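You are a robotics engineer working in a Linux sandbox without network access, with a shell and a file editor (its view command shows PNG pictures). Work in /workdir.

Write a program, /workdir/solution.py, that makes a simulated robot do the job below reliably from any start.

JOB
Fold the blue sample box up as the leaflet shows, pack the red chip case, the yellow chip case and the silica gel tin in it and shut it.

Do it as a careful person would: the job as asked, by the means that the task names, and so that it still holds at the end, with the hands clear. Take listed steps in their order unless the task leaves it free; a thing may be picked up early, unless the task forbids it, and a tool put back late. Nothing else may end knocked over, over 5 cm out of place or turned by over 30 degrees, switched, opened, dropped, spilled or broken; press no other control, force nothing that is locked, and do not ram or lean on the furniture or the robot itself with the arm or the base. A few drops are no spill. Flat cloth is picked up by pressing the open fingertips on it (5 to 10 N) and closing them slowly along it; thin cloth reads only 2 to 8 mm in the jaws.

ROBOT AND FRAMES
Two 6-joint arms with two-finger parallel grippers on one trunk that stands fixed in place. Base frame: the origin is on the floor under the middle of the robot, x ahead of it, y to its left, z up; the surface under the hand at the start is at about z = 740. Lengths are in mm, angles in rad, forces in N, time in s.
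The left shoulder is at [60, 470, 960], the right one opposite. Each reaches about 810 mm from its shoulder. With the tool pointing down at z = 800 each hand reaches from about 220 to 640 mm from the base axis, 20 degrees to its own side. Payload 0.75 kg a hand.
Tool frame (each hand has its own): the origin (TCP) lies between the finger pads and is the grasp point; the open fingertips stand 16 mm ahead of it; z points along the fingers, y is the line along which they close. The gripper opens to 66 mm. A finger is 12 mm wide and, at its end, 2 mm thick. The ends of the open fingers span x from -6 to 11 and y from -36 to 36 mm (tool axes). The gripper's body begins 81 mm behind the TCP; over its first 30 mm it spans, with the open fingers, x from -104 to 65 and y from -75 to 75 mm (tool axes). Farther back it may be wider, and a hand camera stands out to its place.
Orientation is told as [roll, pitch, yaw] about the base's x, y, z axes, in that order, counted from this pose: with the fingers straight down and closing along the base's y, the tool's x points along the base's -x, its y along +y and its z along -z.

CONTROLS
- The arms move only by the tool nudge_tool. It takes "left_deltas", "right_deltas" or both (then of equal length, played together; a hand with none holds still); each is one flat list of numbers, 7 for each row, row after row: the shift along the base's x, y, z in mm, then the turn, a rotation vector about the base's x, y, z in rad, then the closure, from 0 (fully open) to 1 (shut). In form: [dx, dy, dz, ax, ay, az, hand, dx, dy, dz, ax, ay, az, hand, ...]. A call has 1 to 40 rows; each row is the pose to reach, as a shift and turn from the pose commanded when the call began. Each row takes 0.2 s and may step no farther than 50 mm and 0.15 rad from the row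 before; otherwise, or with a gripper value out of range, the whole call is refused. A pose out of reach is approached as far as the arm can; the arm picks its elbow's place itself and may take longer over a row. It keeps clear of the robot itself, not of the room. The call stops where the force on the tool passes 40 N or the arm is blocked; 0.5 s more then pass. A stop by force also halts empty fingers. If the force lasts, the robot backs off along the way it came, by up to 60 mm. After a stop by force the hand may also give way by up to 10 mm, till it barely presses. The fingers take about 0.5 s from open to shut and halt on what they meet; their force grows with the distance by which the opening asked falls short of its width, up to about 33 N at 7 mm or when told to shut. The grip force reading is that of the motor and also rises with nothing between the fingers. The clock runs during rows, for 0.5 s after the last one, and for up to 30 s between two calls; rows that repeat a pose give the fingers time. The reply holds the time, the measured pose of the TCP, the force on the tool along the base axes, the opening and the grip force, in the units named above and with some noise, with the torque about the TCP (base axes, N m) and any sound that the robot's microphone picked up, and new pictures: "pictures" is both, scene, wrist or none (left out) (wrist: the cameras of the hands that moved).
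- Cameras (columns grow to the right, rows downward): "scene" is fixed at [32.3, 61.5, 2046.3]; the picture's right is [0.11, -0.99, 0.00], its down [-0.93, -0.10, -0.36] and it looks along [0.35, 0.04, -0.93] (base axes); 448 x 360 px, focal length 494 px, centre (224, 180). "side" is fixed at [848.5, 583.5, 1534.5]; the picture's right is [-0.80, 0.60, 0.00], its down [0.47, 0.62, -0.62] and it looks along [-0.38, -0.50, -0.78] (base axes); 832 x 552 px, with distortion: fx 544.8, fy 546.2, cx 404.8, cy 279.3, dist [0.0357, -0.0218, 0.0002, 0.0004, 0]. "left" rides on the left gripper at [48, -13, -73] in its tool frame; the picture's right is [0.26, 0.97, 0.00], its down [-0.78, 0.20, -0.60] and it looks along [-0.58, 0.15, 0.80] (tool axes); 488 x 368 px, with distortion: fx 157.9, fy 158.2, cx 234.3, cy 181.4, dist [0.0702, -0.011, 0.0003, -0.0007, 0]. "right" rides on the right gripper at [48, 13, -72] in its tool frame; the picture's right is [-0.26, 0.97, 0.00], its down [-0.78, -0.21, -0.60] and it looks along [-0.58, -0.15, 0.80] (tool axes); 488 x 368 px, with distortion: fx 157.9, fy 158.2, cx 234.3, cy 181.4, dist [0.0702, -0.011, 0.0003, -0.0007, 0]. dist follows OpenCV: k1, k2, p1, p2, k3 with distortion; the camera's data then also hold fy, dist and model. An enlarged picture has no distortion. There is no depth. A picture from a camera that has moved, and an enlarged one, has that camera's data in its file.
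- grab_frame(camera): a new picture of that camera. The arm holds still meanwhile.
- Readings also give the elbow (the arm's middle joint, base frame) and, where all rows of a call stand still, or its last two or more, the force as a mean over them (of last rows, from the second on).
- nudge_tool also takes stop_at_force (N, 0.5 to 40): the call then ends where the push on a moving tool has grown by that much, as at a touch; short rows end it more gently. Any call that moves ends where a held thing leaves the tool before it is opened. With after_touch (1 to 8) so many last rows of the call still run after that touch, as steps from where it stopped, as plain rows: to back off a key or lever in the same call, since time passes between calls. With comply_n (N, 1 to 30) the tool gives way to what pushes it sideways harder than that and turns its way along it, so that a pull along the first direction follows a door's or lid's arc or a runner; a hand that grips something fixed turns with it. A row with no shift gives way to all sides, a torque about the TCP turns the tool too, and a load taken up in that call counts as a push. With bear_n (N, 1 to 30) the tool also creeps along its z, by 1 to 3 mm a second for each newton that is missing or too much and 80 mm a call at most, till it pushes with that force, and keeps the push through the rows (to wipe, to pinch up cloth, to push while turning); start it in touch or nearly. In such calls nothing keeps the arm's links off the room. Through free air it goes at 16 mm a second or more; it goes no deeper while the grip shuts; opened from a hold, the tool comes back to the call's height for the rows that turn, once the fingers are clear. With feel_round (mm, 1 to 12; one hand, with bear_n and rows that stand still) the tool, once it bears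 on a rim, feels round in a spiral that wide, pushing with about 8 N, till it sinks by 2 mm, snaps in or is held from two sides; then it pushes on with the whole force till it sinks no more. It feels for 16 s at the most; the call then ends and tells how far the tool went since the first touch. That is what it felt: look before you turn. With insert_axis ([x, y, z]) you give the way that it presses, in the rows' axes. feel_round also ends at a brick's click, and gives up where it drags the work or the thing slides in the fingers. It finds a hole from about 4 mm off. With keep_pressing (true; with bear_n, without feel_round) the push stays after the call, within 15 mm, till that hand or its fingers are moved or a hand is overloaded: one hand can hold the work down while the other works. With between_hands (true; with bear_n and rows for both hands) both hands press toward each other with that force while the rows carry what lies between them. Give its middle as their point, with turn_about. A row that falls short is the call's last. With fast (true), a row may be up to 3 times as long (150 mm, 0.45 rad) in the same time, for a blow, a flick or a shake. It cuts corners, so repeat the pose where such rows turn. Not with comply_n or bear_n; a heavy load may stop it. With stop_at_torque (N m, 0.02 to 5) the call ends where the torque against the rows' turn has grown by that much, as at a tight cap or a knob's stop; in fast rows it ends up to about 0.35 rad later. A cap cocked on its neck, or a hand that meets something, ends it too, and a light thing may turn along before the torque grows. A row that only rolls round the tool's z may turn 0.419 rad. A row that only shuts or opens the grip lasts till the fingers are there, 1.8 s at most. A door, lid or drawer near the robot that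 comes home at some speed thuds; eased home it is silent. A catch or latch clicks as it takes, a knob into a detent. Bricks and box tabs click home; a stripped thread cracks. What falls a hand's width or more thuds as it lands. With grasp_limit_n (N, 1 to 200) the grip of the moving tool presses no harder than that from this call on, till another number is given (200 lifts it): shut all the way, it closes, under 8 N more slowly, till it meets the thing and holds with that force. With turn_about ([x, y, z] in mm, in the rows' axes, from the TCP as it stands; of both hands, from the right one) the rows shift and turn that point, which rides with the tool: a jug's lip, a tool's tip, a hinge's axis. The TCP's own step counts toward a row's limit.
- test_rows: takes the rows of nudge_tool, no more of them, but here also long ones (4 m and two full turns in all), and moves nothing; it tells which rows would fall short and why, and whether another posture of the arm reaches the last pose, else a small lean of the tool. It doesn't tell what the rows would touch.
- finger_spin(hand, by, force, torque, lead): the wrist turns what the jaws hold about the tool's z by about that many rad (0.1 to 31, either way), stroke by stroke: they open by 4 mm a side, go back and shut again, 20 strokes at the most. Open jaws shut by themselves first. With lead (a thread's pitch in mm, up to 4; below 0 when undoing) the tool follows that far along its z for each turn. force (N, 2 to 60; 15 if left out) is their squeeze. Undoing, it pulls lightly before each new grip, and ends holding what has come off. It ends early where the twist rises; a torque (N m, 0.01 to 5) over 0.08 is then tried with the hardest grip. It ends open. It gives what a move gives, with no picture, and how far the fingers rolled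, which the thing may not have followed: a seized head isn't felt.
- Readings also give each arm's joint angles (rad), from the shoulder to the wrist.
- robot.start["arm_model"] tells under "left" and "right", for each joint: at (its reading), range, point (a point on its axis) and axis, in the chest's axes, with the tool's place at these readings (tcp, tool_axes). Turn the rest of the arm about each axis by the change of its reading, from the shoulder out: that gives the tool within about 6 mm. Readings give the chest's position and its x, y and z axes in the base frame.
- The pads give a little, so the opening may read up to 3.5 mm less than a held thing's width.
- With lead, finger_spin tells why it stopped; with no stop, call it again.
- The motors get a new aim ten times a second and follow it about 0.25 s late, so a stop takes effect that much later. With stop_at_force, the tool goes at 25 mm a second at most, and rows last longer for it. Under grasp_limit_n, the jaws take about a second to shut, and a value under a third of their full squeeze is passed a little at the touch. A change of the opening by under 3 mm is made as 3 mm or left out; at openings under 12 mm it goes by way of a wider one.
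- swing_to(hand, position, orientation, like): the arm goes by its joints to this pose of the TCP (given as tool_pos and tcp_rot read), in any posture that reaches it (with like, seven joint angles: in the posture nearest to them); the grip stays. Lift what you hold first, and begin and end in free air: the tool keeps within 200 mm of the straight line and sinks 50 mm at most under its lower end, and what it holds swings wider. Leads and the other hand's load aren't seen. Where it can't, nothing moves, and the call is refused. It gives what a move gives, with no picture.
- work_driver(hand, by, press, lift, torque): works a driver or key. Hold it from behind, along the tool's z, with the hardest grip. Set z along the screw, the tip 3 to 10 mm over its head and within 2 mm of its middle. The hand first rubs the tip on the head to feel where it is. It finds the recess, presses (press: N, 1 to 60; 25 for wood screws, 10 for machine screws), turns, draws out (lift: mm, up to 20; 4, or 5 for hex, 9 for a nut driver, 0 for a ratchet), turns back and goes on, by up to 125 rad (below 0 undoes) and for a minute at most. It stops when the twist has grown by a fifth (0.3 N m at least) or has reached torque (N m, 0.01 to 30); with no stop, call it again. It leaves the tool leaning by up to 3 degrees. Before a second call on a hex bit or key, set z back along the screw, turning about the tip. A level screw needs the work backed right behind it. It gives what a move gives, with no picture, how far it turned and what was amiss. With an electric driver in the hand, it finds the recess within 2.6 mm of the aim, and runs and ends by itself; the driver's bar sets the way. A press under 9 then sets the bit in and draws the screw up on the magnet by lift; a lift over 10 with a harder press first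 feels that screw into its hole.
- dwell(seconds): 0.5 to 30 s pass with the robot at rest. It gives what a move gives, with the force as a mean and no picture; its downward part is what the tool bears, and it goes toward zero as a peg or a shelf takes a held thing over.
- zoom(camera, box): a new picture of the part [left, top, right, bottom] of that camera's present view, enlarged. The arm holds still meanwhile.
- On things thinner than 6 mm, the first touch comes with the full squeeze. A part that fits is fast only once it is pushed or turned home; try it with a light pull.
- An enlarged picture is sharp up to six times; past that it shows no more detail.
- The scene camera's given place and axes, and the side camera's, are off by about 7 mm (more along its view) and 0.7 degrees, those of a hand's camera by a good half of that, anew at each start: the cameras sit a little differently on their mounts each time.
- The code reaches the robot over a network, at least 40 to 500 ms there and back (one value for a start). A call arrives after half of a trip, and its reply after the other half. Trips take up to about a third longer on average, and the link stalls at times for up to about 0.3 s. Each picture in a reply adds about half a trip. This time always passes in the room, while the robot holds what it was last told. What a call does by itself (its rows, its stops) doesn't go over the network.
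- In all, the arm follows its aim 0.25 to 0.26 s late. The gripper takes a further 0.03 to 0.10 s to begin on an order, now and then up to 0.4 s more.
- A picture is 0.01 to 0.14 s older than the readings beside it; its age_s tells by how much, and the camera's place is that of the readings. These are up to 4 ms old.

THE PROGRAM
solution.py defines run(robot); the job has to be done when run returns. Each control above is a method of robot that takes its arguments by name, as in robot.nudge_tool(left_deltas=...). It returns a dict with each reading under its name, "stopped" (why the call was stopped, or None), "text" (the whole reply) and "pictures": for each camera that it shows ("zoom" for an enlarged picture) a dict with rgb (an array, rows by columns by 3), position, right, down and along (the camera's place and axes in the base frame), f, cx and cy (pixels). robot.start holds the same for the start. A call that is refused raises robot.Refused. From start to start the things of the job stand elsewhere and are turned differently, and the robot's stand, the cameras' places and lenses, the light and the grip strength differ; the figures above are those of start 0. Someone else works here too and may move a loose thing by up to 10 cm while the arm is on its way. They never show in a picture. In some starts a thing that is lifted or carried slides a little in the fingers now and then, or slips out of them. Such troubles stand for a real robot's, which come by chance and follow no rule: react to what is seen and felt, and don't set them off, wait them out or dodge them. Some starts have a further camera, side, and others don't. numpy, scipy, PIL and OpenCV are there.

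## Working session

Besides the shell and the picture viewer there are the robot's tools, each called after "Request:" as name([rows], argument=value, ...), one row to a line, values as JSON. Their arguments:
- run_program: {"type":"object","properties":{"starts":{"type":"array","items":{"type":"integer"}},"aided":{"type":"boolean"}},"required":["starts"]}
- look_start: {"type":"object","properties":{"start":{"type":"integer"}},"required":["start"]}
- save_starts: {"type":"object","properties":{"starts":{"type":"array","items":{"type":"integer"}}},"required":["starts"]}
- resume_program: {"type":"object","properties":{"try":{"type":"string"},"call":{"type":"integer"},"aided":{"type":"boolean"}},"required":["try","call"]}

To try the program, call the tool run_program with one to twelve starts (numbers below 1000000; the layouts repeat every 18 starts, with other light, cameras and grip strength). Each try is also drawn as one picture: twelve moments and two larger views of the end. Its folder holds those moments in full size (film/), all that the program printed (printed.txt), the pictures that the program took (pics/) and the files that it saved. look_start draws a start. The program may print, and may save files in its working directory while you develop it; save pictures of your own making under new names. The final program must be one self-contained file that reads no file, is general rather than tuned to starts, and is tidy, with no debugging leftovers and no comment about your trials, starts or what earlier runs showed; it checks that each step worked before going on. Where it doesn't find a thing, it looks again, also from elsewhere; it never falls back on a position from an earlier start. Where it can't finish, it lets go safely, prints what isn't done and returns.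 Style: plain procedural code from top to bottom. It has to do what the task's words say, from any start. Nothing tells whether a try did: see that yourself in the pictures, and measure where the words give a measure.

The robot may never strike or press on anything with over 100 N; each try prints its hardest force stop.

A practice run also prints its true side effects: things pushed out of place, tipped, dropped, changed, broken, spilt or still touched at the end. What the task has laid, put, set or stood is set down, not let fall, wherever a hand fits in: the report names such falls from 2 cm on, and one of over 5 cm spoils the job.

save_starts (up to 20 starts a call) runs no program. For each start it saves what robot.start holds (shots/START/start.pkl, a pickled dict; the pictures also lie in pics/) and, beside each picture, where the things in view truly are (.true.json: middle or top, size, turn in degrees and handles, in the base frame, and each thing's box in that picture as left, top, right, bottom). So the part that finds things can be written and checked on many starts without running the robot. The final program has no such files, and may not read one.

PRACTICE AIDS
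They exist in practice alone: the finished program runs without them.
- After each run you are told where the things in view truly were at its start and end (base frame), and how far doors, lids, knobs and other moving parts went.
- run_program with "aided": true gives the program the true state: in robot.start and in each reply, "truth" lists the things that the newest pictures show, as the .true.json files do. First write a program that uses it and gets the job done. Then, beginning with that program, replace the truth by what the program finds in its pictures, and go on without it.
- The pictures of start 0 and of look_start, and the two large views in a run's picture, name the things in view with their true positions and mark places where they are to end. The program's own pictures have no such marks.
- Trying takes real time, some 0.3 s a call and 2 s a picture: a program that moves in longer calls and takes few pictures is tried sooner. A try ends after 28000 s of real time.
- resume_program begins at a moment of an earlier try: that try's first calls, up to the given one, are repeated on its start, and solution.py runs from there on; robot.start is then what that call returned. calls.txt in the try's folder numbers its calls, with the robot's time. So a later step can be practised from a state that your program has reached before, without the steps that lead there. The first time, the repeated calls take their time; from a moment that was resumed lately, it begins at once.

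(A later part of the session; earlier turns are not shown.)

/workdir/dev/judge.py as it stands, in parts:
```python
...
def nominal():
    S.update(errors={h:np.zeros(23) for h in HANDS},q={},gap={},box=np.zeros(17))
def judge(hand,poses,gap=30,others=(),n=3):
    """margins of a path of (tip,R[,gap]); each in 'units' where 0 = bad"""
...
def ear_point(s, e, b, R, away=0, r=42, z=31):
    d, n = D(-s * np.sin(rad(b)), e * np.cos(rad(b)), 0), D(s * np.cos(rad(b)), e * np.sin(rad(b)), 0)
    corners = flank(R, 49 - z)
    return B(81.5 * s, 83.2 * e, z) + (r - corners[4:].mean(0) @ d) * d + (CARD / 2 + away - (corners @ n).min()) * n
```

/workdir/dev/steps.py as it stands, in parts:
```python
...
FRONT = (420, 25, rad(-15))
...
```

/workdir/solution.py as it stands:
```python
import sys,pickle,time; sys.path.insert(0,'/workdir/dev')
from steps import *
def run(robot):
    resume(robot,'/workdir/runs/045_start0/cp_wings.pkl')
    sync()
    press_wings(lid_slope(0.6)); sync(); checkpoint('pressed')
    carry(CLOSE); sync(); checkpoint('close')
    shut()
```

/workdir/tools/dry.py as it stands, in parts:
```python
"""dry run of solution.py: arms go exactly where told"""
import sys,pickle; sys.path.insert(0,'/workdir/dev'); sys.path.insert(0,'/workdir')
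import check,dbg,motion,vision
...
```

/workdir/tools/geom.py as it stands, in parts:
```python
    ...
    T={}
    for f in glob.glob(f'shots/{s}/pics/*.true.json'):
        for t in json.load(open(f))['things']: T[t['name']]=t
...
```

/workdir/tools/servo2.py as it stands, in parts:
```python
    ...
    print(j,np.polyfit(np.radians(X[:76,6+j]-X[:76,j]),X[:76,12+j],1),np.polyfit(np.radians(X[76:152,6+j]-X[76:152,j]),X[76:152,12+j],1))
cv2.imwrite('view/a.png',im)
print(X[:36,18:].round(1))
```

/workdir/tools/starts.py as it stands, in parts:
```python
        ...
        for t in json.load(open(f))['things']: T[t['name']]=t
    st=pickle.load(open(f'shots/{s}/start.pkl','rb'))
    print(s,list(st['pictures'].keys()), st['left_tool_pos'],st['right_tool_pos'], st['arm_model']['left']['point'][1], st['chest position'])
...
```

```bash
cd /workdir; cat > /tmp/s3.py <<'E'
import sys; sys.path.insert(0,'/workdir/dev')
from steps import *
nominal(); W=FRONT; S['box'][:3]=W; lay(*W)
def best(f,top=3,**grid):
    out=[]
    for c in itertools.product(*grid.values()):
        m,Q=f(*c); v=sorted(m.values()); out.append((v[0]+0.1*v[1],c,min(m,key=m.get)))
    return '  '.join(f"{s:.0f}{k[:2]}{c}".replace(' ','') for s,c,k in sorted(out)[::-1][:top])
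for s,e,hand in ((1,1,L),(-1,1,L),(1,-1,F),(-1,-1,F),(-1,-1,L)):
  for h in ((-110,-90,-75,-60) if hand==L else (90,105,120,135,150)):
    def f(t,r):
        R=A(h,t,r); return judge(hand,[(ear_point(s,e,b,R),R,0) for b in (-35,30,90,130,168)],n=1)
    print(s,e,hand,h,best(f,4,t=(10,20,30,38),r=(-135,-90,-45,0,45,90)))
E
python /tmp/s3.py
```

```text
1 1 left -110 -16re(10,0)  -17re(10,45)  -17re(10,-135)  -18re(10,-90)
1 1 left -90 4sh(30,45)  1sh(38,45)  0sh(20,45)  -0sh(30,-135)
1 1 left -75 17sh(30,45)  16sh(38,45)  16sh(30,-135)  14sh(38,-135)
1 1 left -60 28sh(38,-90)  27sh(30,-90)  26sh(30,45)  26sh(38,45)
-1 1 left -110 58sh(20,0)  58si(10,-45)  57si(10,-90)  57si(10,-135)
-1 1 left -90 51si(10,-45)  51si(38,-45)  50si(10,-90)  50si(10,-135)
-1 1 left -75 46si(10,-45)  46si(10,0)  46si(10,-90)  45si(10,-135)
-1 1 left -60 43si(10,0)  42si(10,-45)  42si(10,-90)  42si(10,45)
1 -1 right 90 40sh(20,-45)  39sh(20,45)  39sh(20,90)  37sh(20,0)
1 -1 right 105 41sh(30,-45)  41sh(38,0)  40sh(38,45)  40sh(38,90)
1 -1 right 120 32sh(38,0)  32sh(30,-45)  31sh(30,0)  31sh(30,90)
1 -1 right 135 19sh(30,0)  19sh(38,0)  19sh(30,-45)  17sh(30,90)
1 -1 right 150 5re(10,0)  4sh(20,0)  4re(10,-45)  4re(20,-45)
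-1 -1 right 90 39st(10,90)  34st(10,45)  32st(10,0)  30st(10,-90)
-1 -1 right 105 40st(10,45)  40st(10,90)  36st(10,-45)  35st(10,0)
-1 -1 right 120 45sh(10,45)  43si(20,45)  43st(10,-45)  43st(20,90)
-1 -1 right 135 46sh(30,0)  45sh(20,0)  45sh(30,45)  45sh(20,45)
-1 -1 right 150 40sh(20,-135)  40sh(10,-45)  39sh(20,0)  38sh(10,0)
-1 -1 left -110 17sh(30,45)  15sh(30,0)  15sh(30,-90)  14sh(38,45)
-1 -1 left -90 34sh(38,-90)  34sh(30,-90)  33sh(38,0)  32sh(30,0)
-1 -1 left -75 33sh(20,-90)  32sh(20,-135)  31sh(20,-45)  30st(20,45)
-1 -1 left -60 36st(20,-90)  27st(20,-45)  22st(20,0)  21st(20,90)
```

```bash
cd /workdir; for r in 032 033 034 039 040; do echo "== $r"; grep -n "resume(" runs/${r}_start0/solution.py | cut -c1-100; sed 's/ | l \[[^|]*|/ |/; s/ e\[[^]]*\] [0-9]*d//g; s/lbear=[-0-9]* //; s/rbear=[-0-9]* //' runs/${r}_start0/printed.txt | grep -v "CHECK\|ANCHOR\|CLOSE\|TEXT" | cut -c1-170 | tail -12; done; sed -n 4,30p runs/033_start0/solution.py
```

```text
== 032
4:    resume(robot,'/workdir/runs/031_start0/cp_ears.pkl')
right_tcp_rot: [0.061, 0.0, -0.345]
right_ft_force: [-3.1, -3.0, 2.6]
right_ft_torque: [-0.34, 0.1, 0.02]
right_finger_gap: 8.1
right_grip_force: 30.1
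right_joint angles: [0.873, 0.81, 0.0, 1.251, 0.026, 1.023, 1.204]
right_elbow: [226.2, -272.0, 1124.1]
right joints allow a turn about the tool's z of: [1.745, -4.189]
chest position: [-0.4, 0.0, 959.8]
chest axes: [[1.0, 0.0, 0.0004], [0.0, 1.0, 0.0001], [-0.0004, -0.0001, 1.0]]
stops so far: 3, the hardest at 43 N
off t=308 | r [-2,-86,89] F[0,0,-2] g40.2 | [423,20,741]-15.0 fwall=52 iwall=67 lfear=85 lside=88 rfear=85 rside=88 wtop=29
== 033
4:    resume(robot,'/workdir/runs/032_start0/cp_tipped.pkl')
psi 0 t=285 | r [-3,-103,66] F[0,-2,-1] g35.6 | [422,23,741]-15.0 fwall=87 iwall=4 lfear=89 lside=85 rfear=89 rside=78 wtop=4
psi 15 t=288 | r [-6,-96,65] F[0,-5,1] g35.4 | [422,22,741]-15.0 fwall=91 iwall=6 lfear=92 lside=85 rfear=92 rside=78 wtop=9
psi 45 t=290 | r [-11,-85,59] F[1,0,5] g36.2 | [422,22,741]-15.0 fwall=91 iwall=11 lfear=94 lside=85 rfear=97 rside=79 wtop=41
psi 70 t=292 | r [-11,-89,45] F[0,2,8] g36.7 | [422,22,741]-15.0 fwall=82 iwall=14 lfear=89 lside=90 rfear=89 rside=90 wtop=92
psi 90 t=295 | r [-10,-88,46] F[-4,0,19] g36.7 | [422,22,741]-16.0 fwall=82 iwall=17 lfear=89 lside=90 rfear=89 rside=90 wtop=91
-55 52 t=298 | r [-6,-87,42] F[-1,0,1] g60.5 | [422,22,741]-16.0 fwall=85 iwall=22 lfear=89 lside=90 rfear=89 rside=90 wtop=89
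-50 42 t=300 | r [-5,-85,35] F[-1,-1,2] g65.9 | [422,22,741]-16.0 fwall=88 iwall=25 lfear=90 lside=90 rfear=90 rside=90 wtop=96
-54 28 t=302 | r [-5,-86,28] F[-1,0,1] g65.9 | [422,22,741]-16.0 fwall=88 iwall=38 lfear=90 lside=90 rfear=90 rside=90 wtop=97
-62 22 t=304 | r [-5,-84,27] F[-1,2,1] g50.2 | [422,22,741]-16.0 fwall=88 iwall=46 lfear=90 lside=90 rfear=90 rside=90 wtop=97
shut t=306 | r [-5,-78,27] F[-3,-3,5] g17.0 | [422,21,741]-16.0 fwall=89 iwall=65 lfear=90 lside=90 rfear=90 rside=90 wtop=95
[] ['stopped', 'text', 'time', 'left_tool_pos', 'left_tcp_rot', 'left_ft_force', 'left_ft_torque', 'left_finger_gap', 'left_grip_force', 'left_joint angles', 'left_elbow'
off t=309 | r [-1,-84,91] F[-2,-3,-2] g40.2 | [422,21,741]-16.0 fwall=51 iwall=33 lfear=87 lside=90 rfear=85 rside=88 wtop=56
== 034
4:    resume(robot,'/workdir/runs/033_start0/cp_topped.pkl')
down t=300 | r [-3,-81,8] F[0,2,1] g65.9 | [422,22,741]-16.0 fwall=90 iwall=46 lfear=90 lside=90 rfear=90 rside=90 wtop=97
gap 40 t=303 | r [-3,-73,10] F[1,4,-1] g40.2 | [422,20,741]-16.0 fwall=88 iwall=53 lfear=90 lside=90 rfear=90 rside=90 wtop=96
[] ['stopped', 'text', 'time', 'stops so far', 'truth', 'pictures']
gap 28 t=305 | r [-3,-73,9] F[0,2,0] g28.9 | [422,20,741]-16.0 fwall=89 iwall=58 lfear=90 lside=90 rfear=90 rside=90 wtop=97
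[] ['stopped', 'text', 'time', 'stops so far', 'truth', 'pictures']
gap 20 t=307 | r [-3,-76,10] F[-1,-1,-3] g22.4 | [422,20,741]-16.0 fwall=89 iwall=73 lfear=90 lside=90 rfear=90 rside=90 wtop=89
[] ['stopped', 'text', 'time', 'stops so far', 'truth', 'pictures']
gap 0 t=309 | r [-3,-82,11] F[-1,-2,-1] g8.4 | [423,20,741]-16.0 fwall=90 iwall=109 lfear=90 lside=90 rfear=90 rside=90 wtop=71
[] ['stopped', 'text', 'time', 'stops so far', 'truth', 'pictures']
off t=313 | r [-2,-84,88] F[3,6,-1] g40.2 | [423,20,741]-16.0 fwall=90 iwall=109 lfear=90 lside=90 rfear=90 rside=90 wtop=70
== 039
8:    resume(robot,'/workdir/runs/032_start0/cp_tipped.pkl')
topped t=286 | r [22,-87,51] F[-3,-1,18] g35.9 | [422,23,741]-15.0 fwall=105 lfear=147 lside=69 rfear=148 rside=69 wtop=4
STOPPED stopped in row 15 (right hand): the force on the tool passed its limit at 40 N (the readings are from after the stop); the commanded pose is now the measured one
down t=290 | r [33,-78,47] F[1,0,6] g65.3 | [431,30,741]-12.0 fwall=122 lfear=159 lside=47 rfear=159 rside=47 wtop=3
squeezed t=294 | r [30,-56,50] F[1,7,24] g0.0 | [427,23,741]-11.0 fwall=118 lfear=148 lside=48 rfear=148 rside=48 wtop=-3
shut [117.9, -3.0, 1.4] [ 17.3 -60.   50.1] [2.8, 6.5, 23.5] 0.0 25.6
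open [122.3, 0.9, 1.3] [ 20.2 -64.4  42. ] [-4.6, -0.5, 15.4] 18.6 2.4
lim 8 [97.3, 0.9, 1.1] [ 27.9 -84.5  19.2] [-0.8, -1.4, 0.6] 0.3 0.2
slid [100.9, 0.8, -2.6] [ 28.  -81.2  11.9] [1.3, -0.2, 16.0] 0.0 0.1
open [96.7, 1.8, 0.4] [ 28.4 -85.7  14.8] [1.7, 2.0, -0.9] 18.1 0.0
lim 14 [89.5, 1.7, 0.5] [ 27.3 -84.8  16.3] [0.7, 0.2, -0.1] 0.0 23.6
slid [93.1, -0.5, -1.6] [ 27.9 -81.6  14.3] [-1.9, -2.2, 24.4] 0.0 23.4
off [91.6, 2.0, 1.5] [ 26.8 -84.3  70.3] [2.3, 0.8, -1.0] 39.4 0.0
== 040
8:    resume(robot,'/workdir/runs/034_start0/cp_down.pkl')
shut [89.9, 71.1, 109.1] [ -3.7 -82.3   9.3] [-1.0, 0.0, 0.6] 8.4 16.8
shut [89.9, 71.4, 108.7] [ -4.3 -79.9   9.4] [-0.1, -0.2, 0.7] 8.4 16.9
open [89.8, 69.6, 108.7] [ -0.3 -81.4  23.2] [0.1, -0.3, -0.5] 15.4 0.0
lim 8 [90.0, 70.4, 109.6] [ -1.1 -79.7  20.5] [6.5, 7.7, 0.7] 9.2 15.0
slid [89.6, 80.4, 100.0] [ -1.4 -80.   16.8] [0.4, 2.6, 14.1] 8.9 13.6
open [89.5, 81.0, 98.1] [ -1.6 -83.   21.5] [-1.7, 1.2, -1.4] 16.7 0.1
lim 14 [89.6, 81.4, 99.1] [ -1.7 -80.6  21.6] [5.0, 5.9, 1.4] 8.9 17.1
slid [89.6, 81.4, 99.0] [ -1.6 -80.3  18. ] [2.1, 4.6, 20.8] 9.2 17.4
off [89.5, 82.1, 97.0] [ -1.7 -85.1  78. ] [-3.7, -2.9, -1.2] 40.0 0.0
    resume(robot,'/workdir/runs/032_start0/cp_tipped.pkl')
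    sync()
    raise_front(); sync(); checkpoint('raised')
    V=D(0,1,0)
    for psi,r,t,g,f in ((0,22,32,36,3),(15,21,32,36,12),(45,18,25,36,15),(70,17,20,36,18),(90,17,15,36,22)):
        push=f*D(0,np.cos(rad(psi+10)),-np.sin(rad(psi+10)))
        move({F:[leading(-86.6+r*np.sin(rad(psi))-2*np.cos(rad(psi)),52.35+r*np.cos(rad(psi))+1.5*np.sin(rad(psi)),t,g,push=push,step=4)],L:[to(B(0,24,4),push=-20*UP-(push@V)*V)]}); look(f'psi {psi}',[F])
    checkpoint('topped')
    for v,z,t,g,f in ((-55,52,10,60,6),(-50,42,5,66,6),(-54,28,0,66,5),(-62,22,0,50,3)):
        move({F:[leading(v,z,t,g,push=-f*UP,step=5)]}); look(f'{v} {z}',[F])
    r=move({F:[to(B(0,-83,20),gap=0,step=6)],L:[to(B(0,24,4),push=-20*UP)]},rest=3); look('shut',[F]); print([l for l in r.get('text','').split('\n') if 'sound' in l or 'click' in l], [k for k in r])
    move({F:[to(B(0,-83,20),gap=40),to(B(0,-83,90),step=12)]}); look('off')
    checkpoint('front')
```

```bash
cd /workdir; grep " t=" runs/032_start0/printed.txt | sed 's/ e\[[^]]*\] [0-9]*d//g; s/lbear=[-0-9]* //; s/rbear=[-0-9]* //' | cut -c1-200; grep -A12 "def run" runs/032_start0/solution.py | cut -c1-220
```

```text
grip t=248 | l [-84,-40,24] F[-1,0,-1] g1.9 | [399,24,742]-47.0 lfear=75 lside=89 rfear=75 rside=85
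carried t=251 | l [-78,-39,25] F[3,-3,-2] g1.9 | [420,24,749]-16.0 pitch-0 roll4 lfear=75 lside=91 rfear=75 rside=85
pitch 30 t=254 | l [-77,-38,30] F[-1,1,2] g2.4 | [420,10,792]-15.0 pitch-26 roll1 bwall=-2 fwall=18 iwall=4 lfear=76 lside=88 rfear=75 rside=85 wtop=6
pitch 56 t=256 | l [-79,-37,29] F[-5,3,-4] g1.9 | [408,-12,821]-13.0 pitch-46 roll-0 bwall=-2 fwall=44 iwall=4 lfear=88 lside=92 rfear=78 rside=81 wtop=5
down t=262 | l [-83,-39,91] F[1,-1,-1] g36.2 | [419,23,742]-16.0 fwall=20 lfear=83 lside=90 rfear=74 rside=81
under t=273 | l [-1,63,5] F[-7,3,25] g38.6 | r [-2,-209,10] F[-1,1,-1] g0.0 | [419,23,741]-16.0 fwall=18 lfear=80 lside=89 rfear=74 rside=81
55 t=279 | l [1,65,5] F[-4,4,22] g38.9 | r [4,-136,69] F[1,-1,0] g0.0 | [423,24,741]-15.0 fwall=49 iwall=8 lfear=81 lside=82 rfear=77 rside=78 wtop=9
up t=282 | l [1,65,5] F[-3,2,21] g38.9 | r [1,-97,85] F[-2,-3,-1] g0.0 | [423,24,741]-15.0 fwall=77 iwall=5 lfear=87 lside=82 rfear=86 rside=78 wtop=6
psi 10 t=285 | l [-1,62,5] F[-4,9,21] g38.6 | r [-5,-87,87] F[0,-2,1] g19.7 | [423,23,741]-15.0 fwall=91 iwall=6 lfear=91 lside=82 rfear=91 rside=78 wtop=7
psi 25 t=287 | l [-1,62,5] F[-2,6,20] g38.9 | r [-5,-83,82] F[1,-3,0] g40.0 | [423,23,741]-15.0 fwall=91 iwall=12 lfear=97 lside=81 rfear=95 rside=78 wtop=15
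psi 45 t=289 | l [-1,63,5] F[-5,4,20] g38.9 | r [-5,-84,71] F[-1,-2,2] g59.7 | [423,23,741]-15.0 fwall=92 iwall=13 lfear=101 lside=81 rfear=98 rside=78 wtop=30
psi 70 t=291 | l [-1,63,5] F[-3,4,22] g38.3 | r [-4,-77,58] F[-1,0,4] g65.9 | [423,22,741]-15.0 fwall=92 iwall=16 lfear=99 lside=81 rfear=101 rside=80 wtop=50
psi 90 t=293 | l [0,63,5] F[-5,2,22] g38.3 | r [-4,-79,47] F[-3,-2,3] g65.9 | [423,22,741]-15.0 fwall=88 iwall=45 lfear=92 lside=82 rfear=92 rside=83 wtop=50
psi 105 t=295 | l [0,63,5] F[-3,1,20] g38.1 | r [-4,-85,35] F[-2,0,4] g65.9 | [423,22,741]-15.0 fwall=87 iwall=80 lfear=89 lside=84 rfear=89 rside=84 wtop=42
psi 120 t=297 | l [0,63,5] F[-4,-1,22] g38.3 | r [-4,-87,32] F[-1,1,3] g65.9 | [423,22,741]-15.0 fwall=88 iwall=90 lfear=89 lside=84 rfear=89 rside=84 wtop=41
psi 140 t=299 | l [0,63,5] F[0,-3,20] g38.3 | r [-4,-91,30] F[-1,4,1] g65.9 | [424,22,741]-15.0 fwall=88 iwall=100 lfear=89 lside=85 rfear=89 rside=85 wtop=41
30 t=301 | l [0,61,5] F[0,0,19] g38.9 | r [-3,-77,25] F[1,7,4] g30.8 | [423,20,741]-15.0 fwall=89 iwall=105 lfear=89 lside=86 rfear=89 rside=86 wtop=43
shut t=304 | l [0,62,5] F[-1,1,19] g38.9 | r [-3,-84,25] F[-2,-4,3] g8.1 | [423,20,741]-15.0 fwall=91 iwall=122 lfear=90 lside=88 rfear=90 rside=88 wtop=57
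off t=308 | l [0,61,5] F[0,0,18] g38.9 | r [-2,-86,89] F[0,0,-2] g40.2 | [423,20,741]-15.0 fwall=52 iwall=67 lfear=85 lside=88 rfear=85 rside=88 wtop=29
def run(robot):
    resume(robot,'/workdir/runs/031_start0/cp_ears.pkl')
    sync()
    tip_forward(); sync(); checkpoint('tipped')
    raise_front(); sync(); checkpoint('raised')
    V=D(0,1,0)
    for psi,r,t,g,f in ((10,40,30,20,6),(25,40,30,40,7),(45,40,25,60,4),(70,40,20,66,3),(90,38,15,66,4),(105,38,10,66,8),(120,38,5,66,6),(140,36,0,66,4)):
        push=f*D(0,np.cos(rad(psi)),-np.sin(rad(psi)))
        move({F:[leading(-86.6+r*np.sin(rad(psi)),52.35+r*np.cos(rad(psi)),t,g,push=push,step=6)],L:[to(B(0,62,4),push=-20*UP-(push@V)*V)]}); look(f'psi {psi}')
    checkpoint('rolled')
    move({F:[to(B(0,-83,20),gap=30,step=6)],L:[to(B(0,62,4),push=-20*UP)]},rest=2); look('30')
    r=move({F:[to(B(0,-83,20),gap=0,step=6)]},rest=3); look('shut'); print(r.get('text'))
    move({F:[to(B(0,-83,20),gap=40),to(B(0,-83,90),step=12)]}); look('off')
```

```bash
cd /workdir
cat > /tmp/m.py <<'E'
import sys,pickle,json,glob; sys.path.insert(0,'/workdir/dev')
from steps import *
class R: pass
rows={'scene':[],'side':[],'hand':[]}
for s in range(18):
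    st=pickle.load(open(f'shots/{s}/start.pkl','rb'))
    for f in sorted(glob.glob(f'shots/{s}/pics/*.true.json')):
        cam=f.split('_')[-1].split('.')[0]; rgb=st['pictures'][cam]['rgb']
        for t in json.load(open(f))['things']:
            if 'blue' in t['name']: continue
            key=[k for k in t if 'box' in k][0]; l,tp,r,b=t[key]; c=((l+r)/2,(tp+b)/2); w=max(r-l,b-tp)*1.5
            M=np.array([[64/w,0,32-c[0]*64/w],[0,64/w,32-c[1]*64/w]]); im=cv2.warpAffine(rgb,M,(64,64),flags=cv2.INTER_CUBIC)
            cv2.putText(im,str(s),(1,9),0,0.3,(255,0,0),1); rows[cam if cam in rows else 'hand'].append(im)
out=[]
for k,ims in rows.items():
    ims=ims[:44] if k!='side' else ims[:22]
    while len(ims)%22: ims.append(ims[0]*0)
    out+=[np.hstack(ims[i:i+22]) for i in range(0,len(ims),22)]
cv2.imwrite('view/a.png',np.vstack(out)[...,::-1])
E
python /tmp/m.py; python -c "
import json,glob
for t in json.load(open('/workdir/shots/0/pics/000_scene.true.json'))['things']:
    if 'blue' not in t['name']: print(t)"
```

```text
{'name': 'red chip case', 'centre': [616.0, -199.0, 749.0], 'size': [50.0, 50.0, 18.0], 'yaw': -67.0, 'tilt': 0, 'foot_top_z': [740.0, 757.0], 'box': [328, 143, 351, 162]}
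{'name': 'yellow chip case', 'centre': [430.0, -234.0, 749.0], 'size': [50.0, 50.0, 18.0], 'yaw': 151.0, 'tilt': 0, 'foot_top_z': [740.0, 757.0]}
{'name': 'silica gel tin', 'centre': [633.0, 447.0, 748.0], 'size': [45.0, 45.0, 17.0], 'yaw': -105.0, 'tilt': 0, 'foot_top_z': [740.0, 757.0], 'box': [106, 117, 123, 134]}Traceback (most recent call last):
  File "/tmp/m.py", line 11, in <module>
    key=[k for k in t if 'box' in k][0]; l,tp,r,b=t[key]; c=((l+r)/2,(tp+b)/2); w=max(r-l,b-tp)*1.5
        ~~~~~~~~~~~~~~~~~~~~~~~~~~~~^^^
IndexError: list index out of range
```

View /workdir/view/a.png

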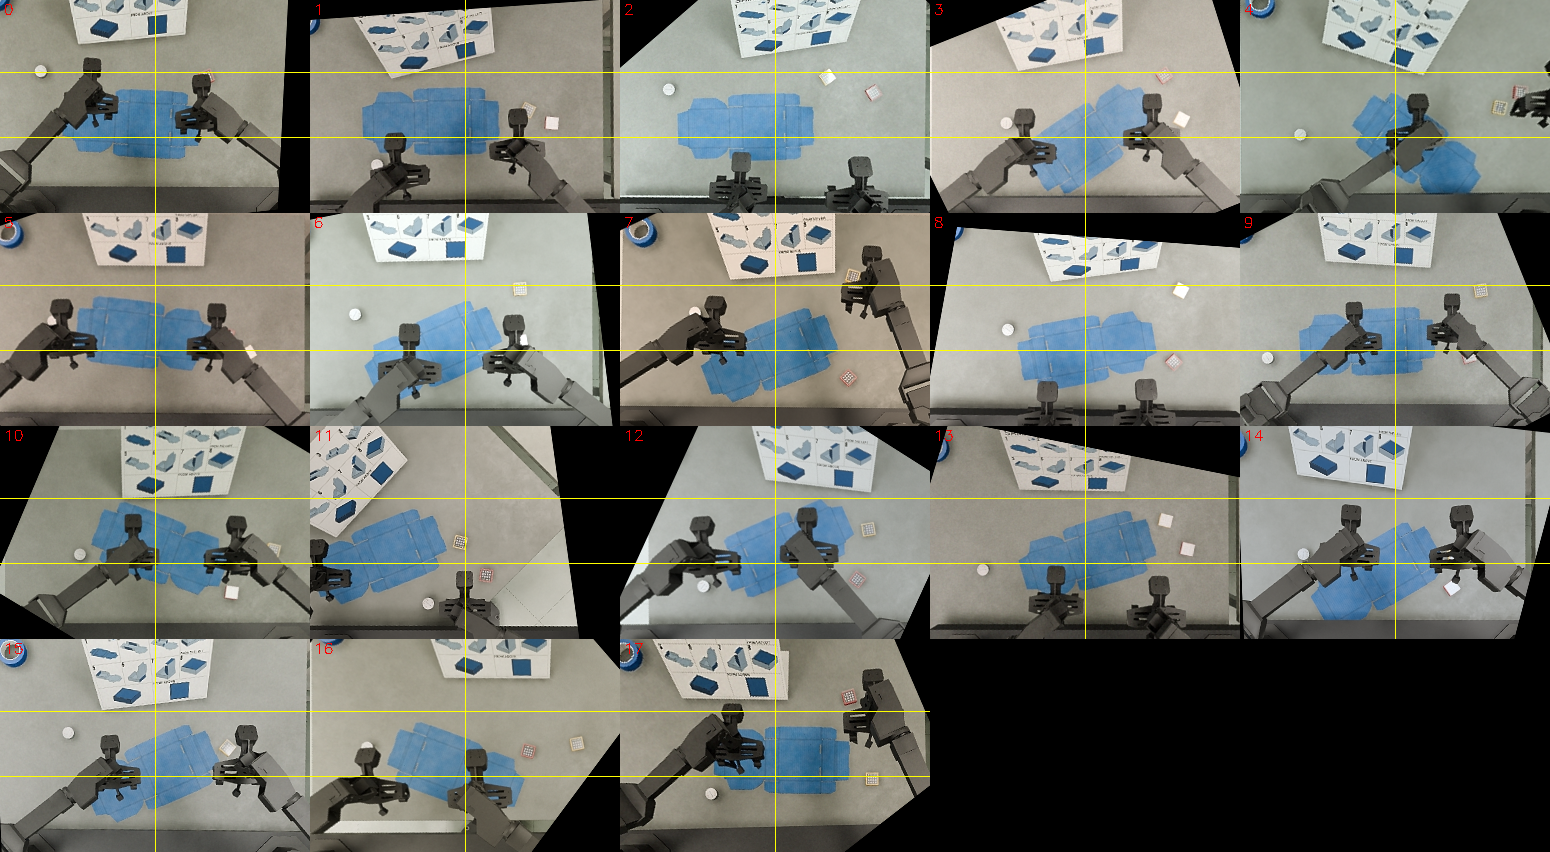

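```bash
cd /workdir; sed -i "s/if 'blue' in t\['name'\]: continue/if 'blue' in t['name'] or 'box' not in t: continue/" /tmp/m.py; python /tmp/m.py && echo ok
```

```text
ok
```

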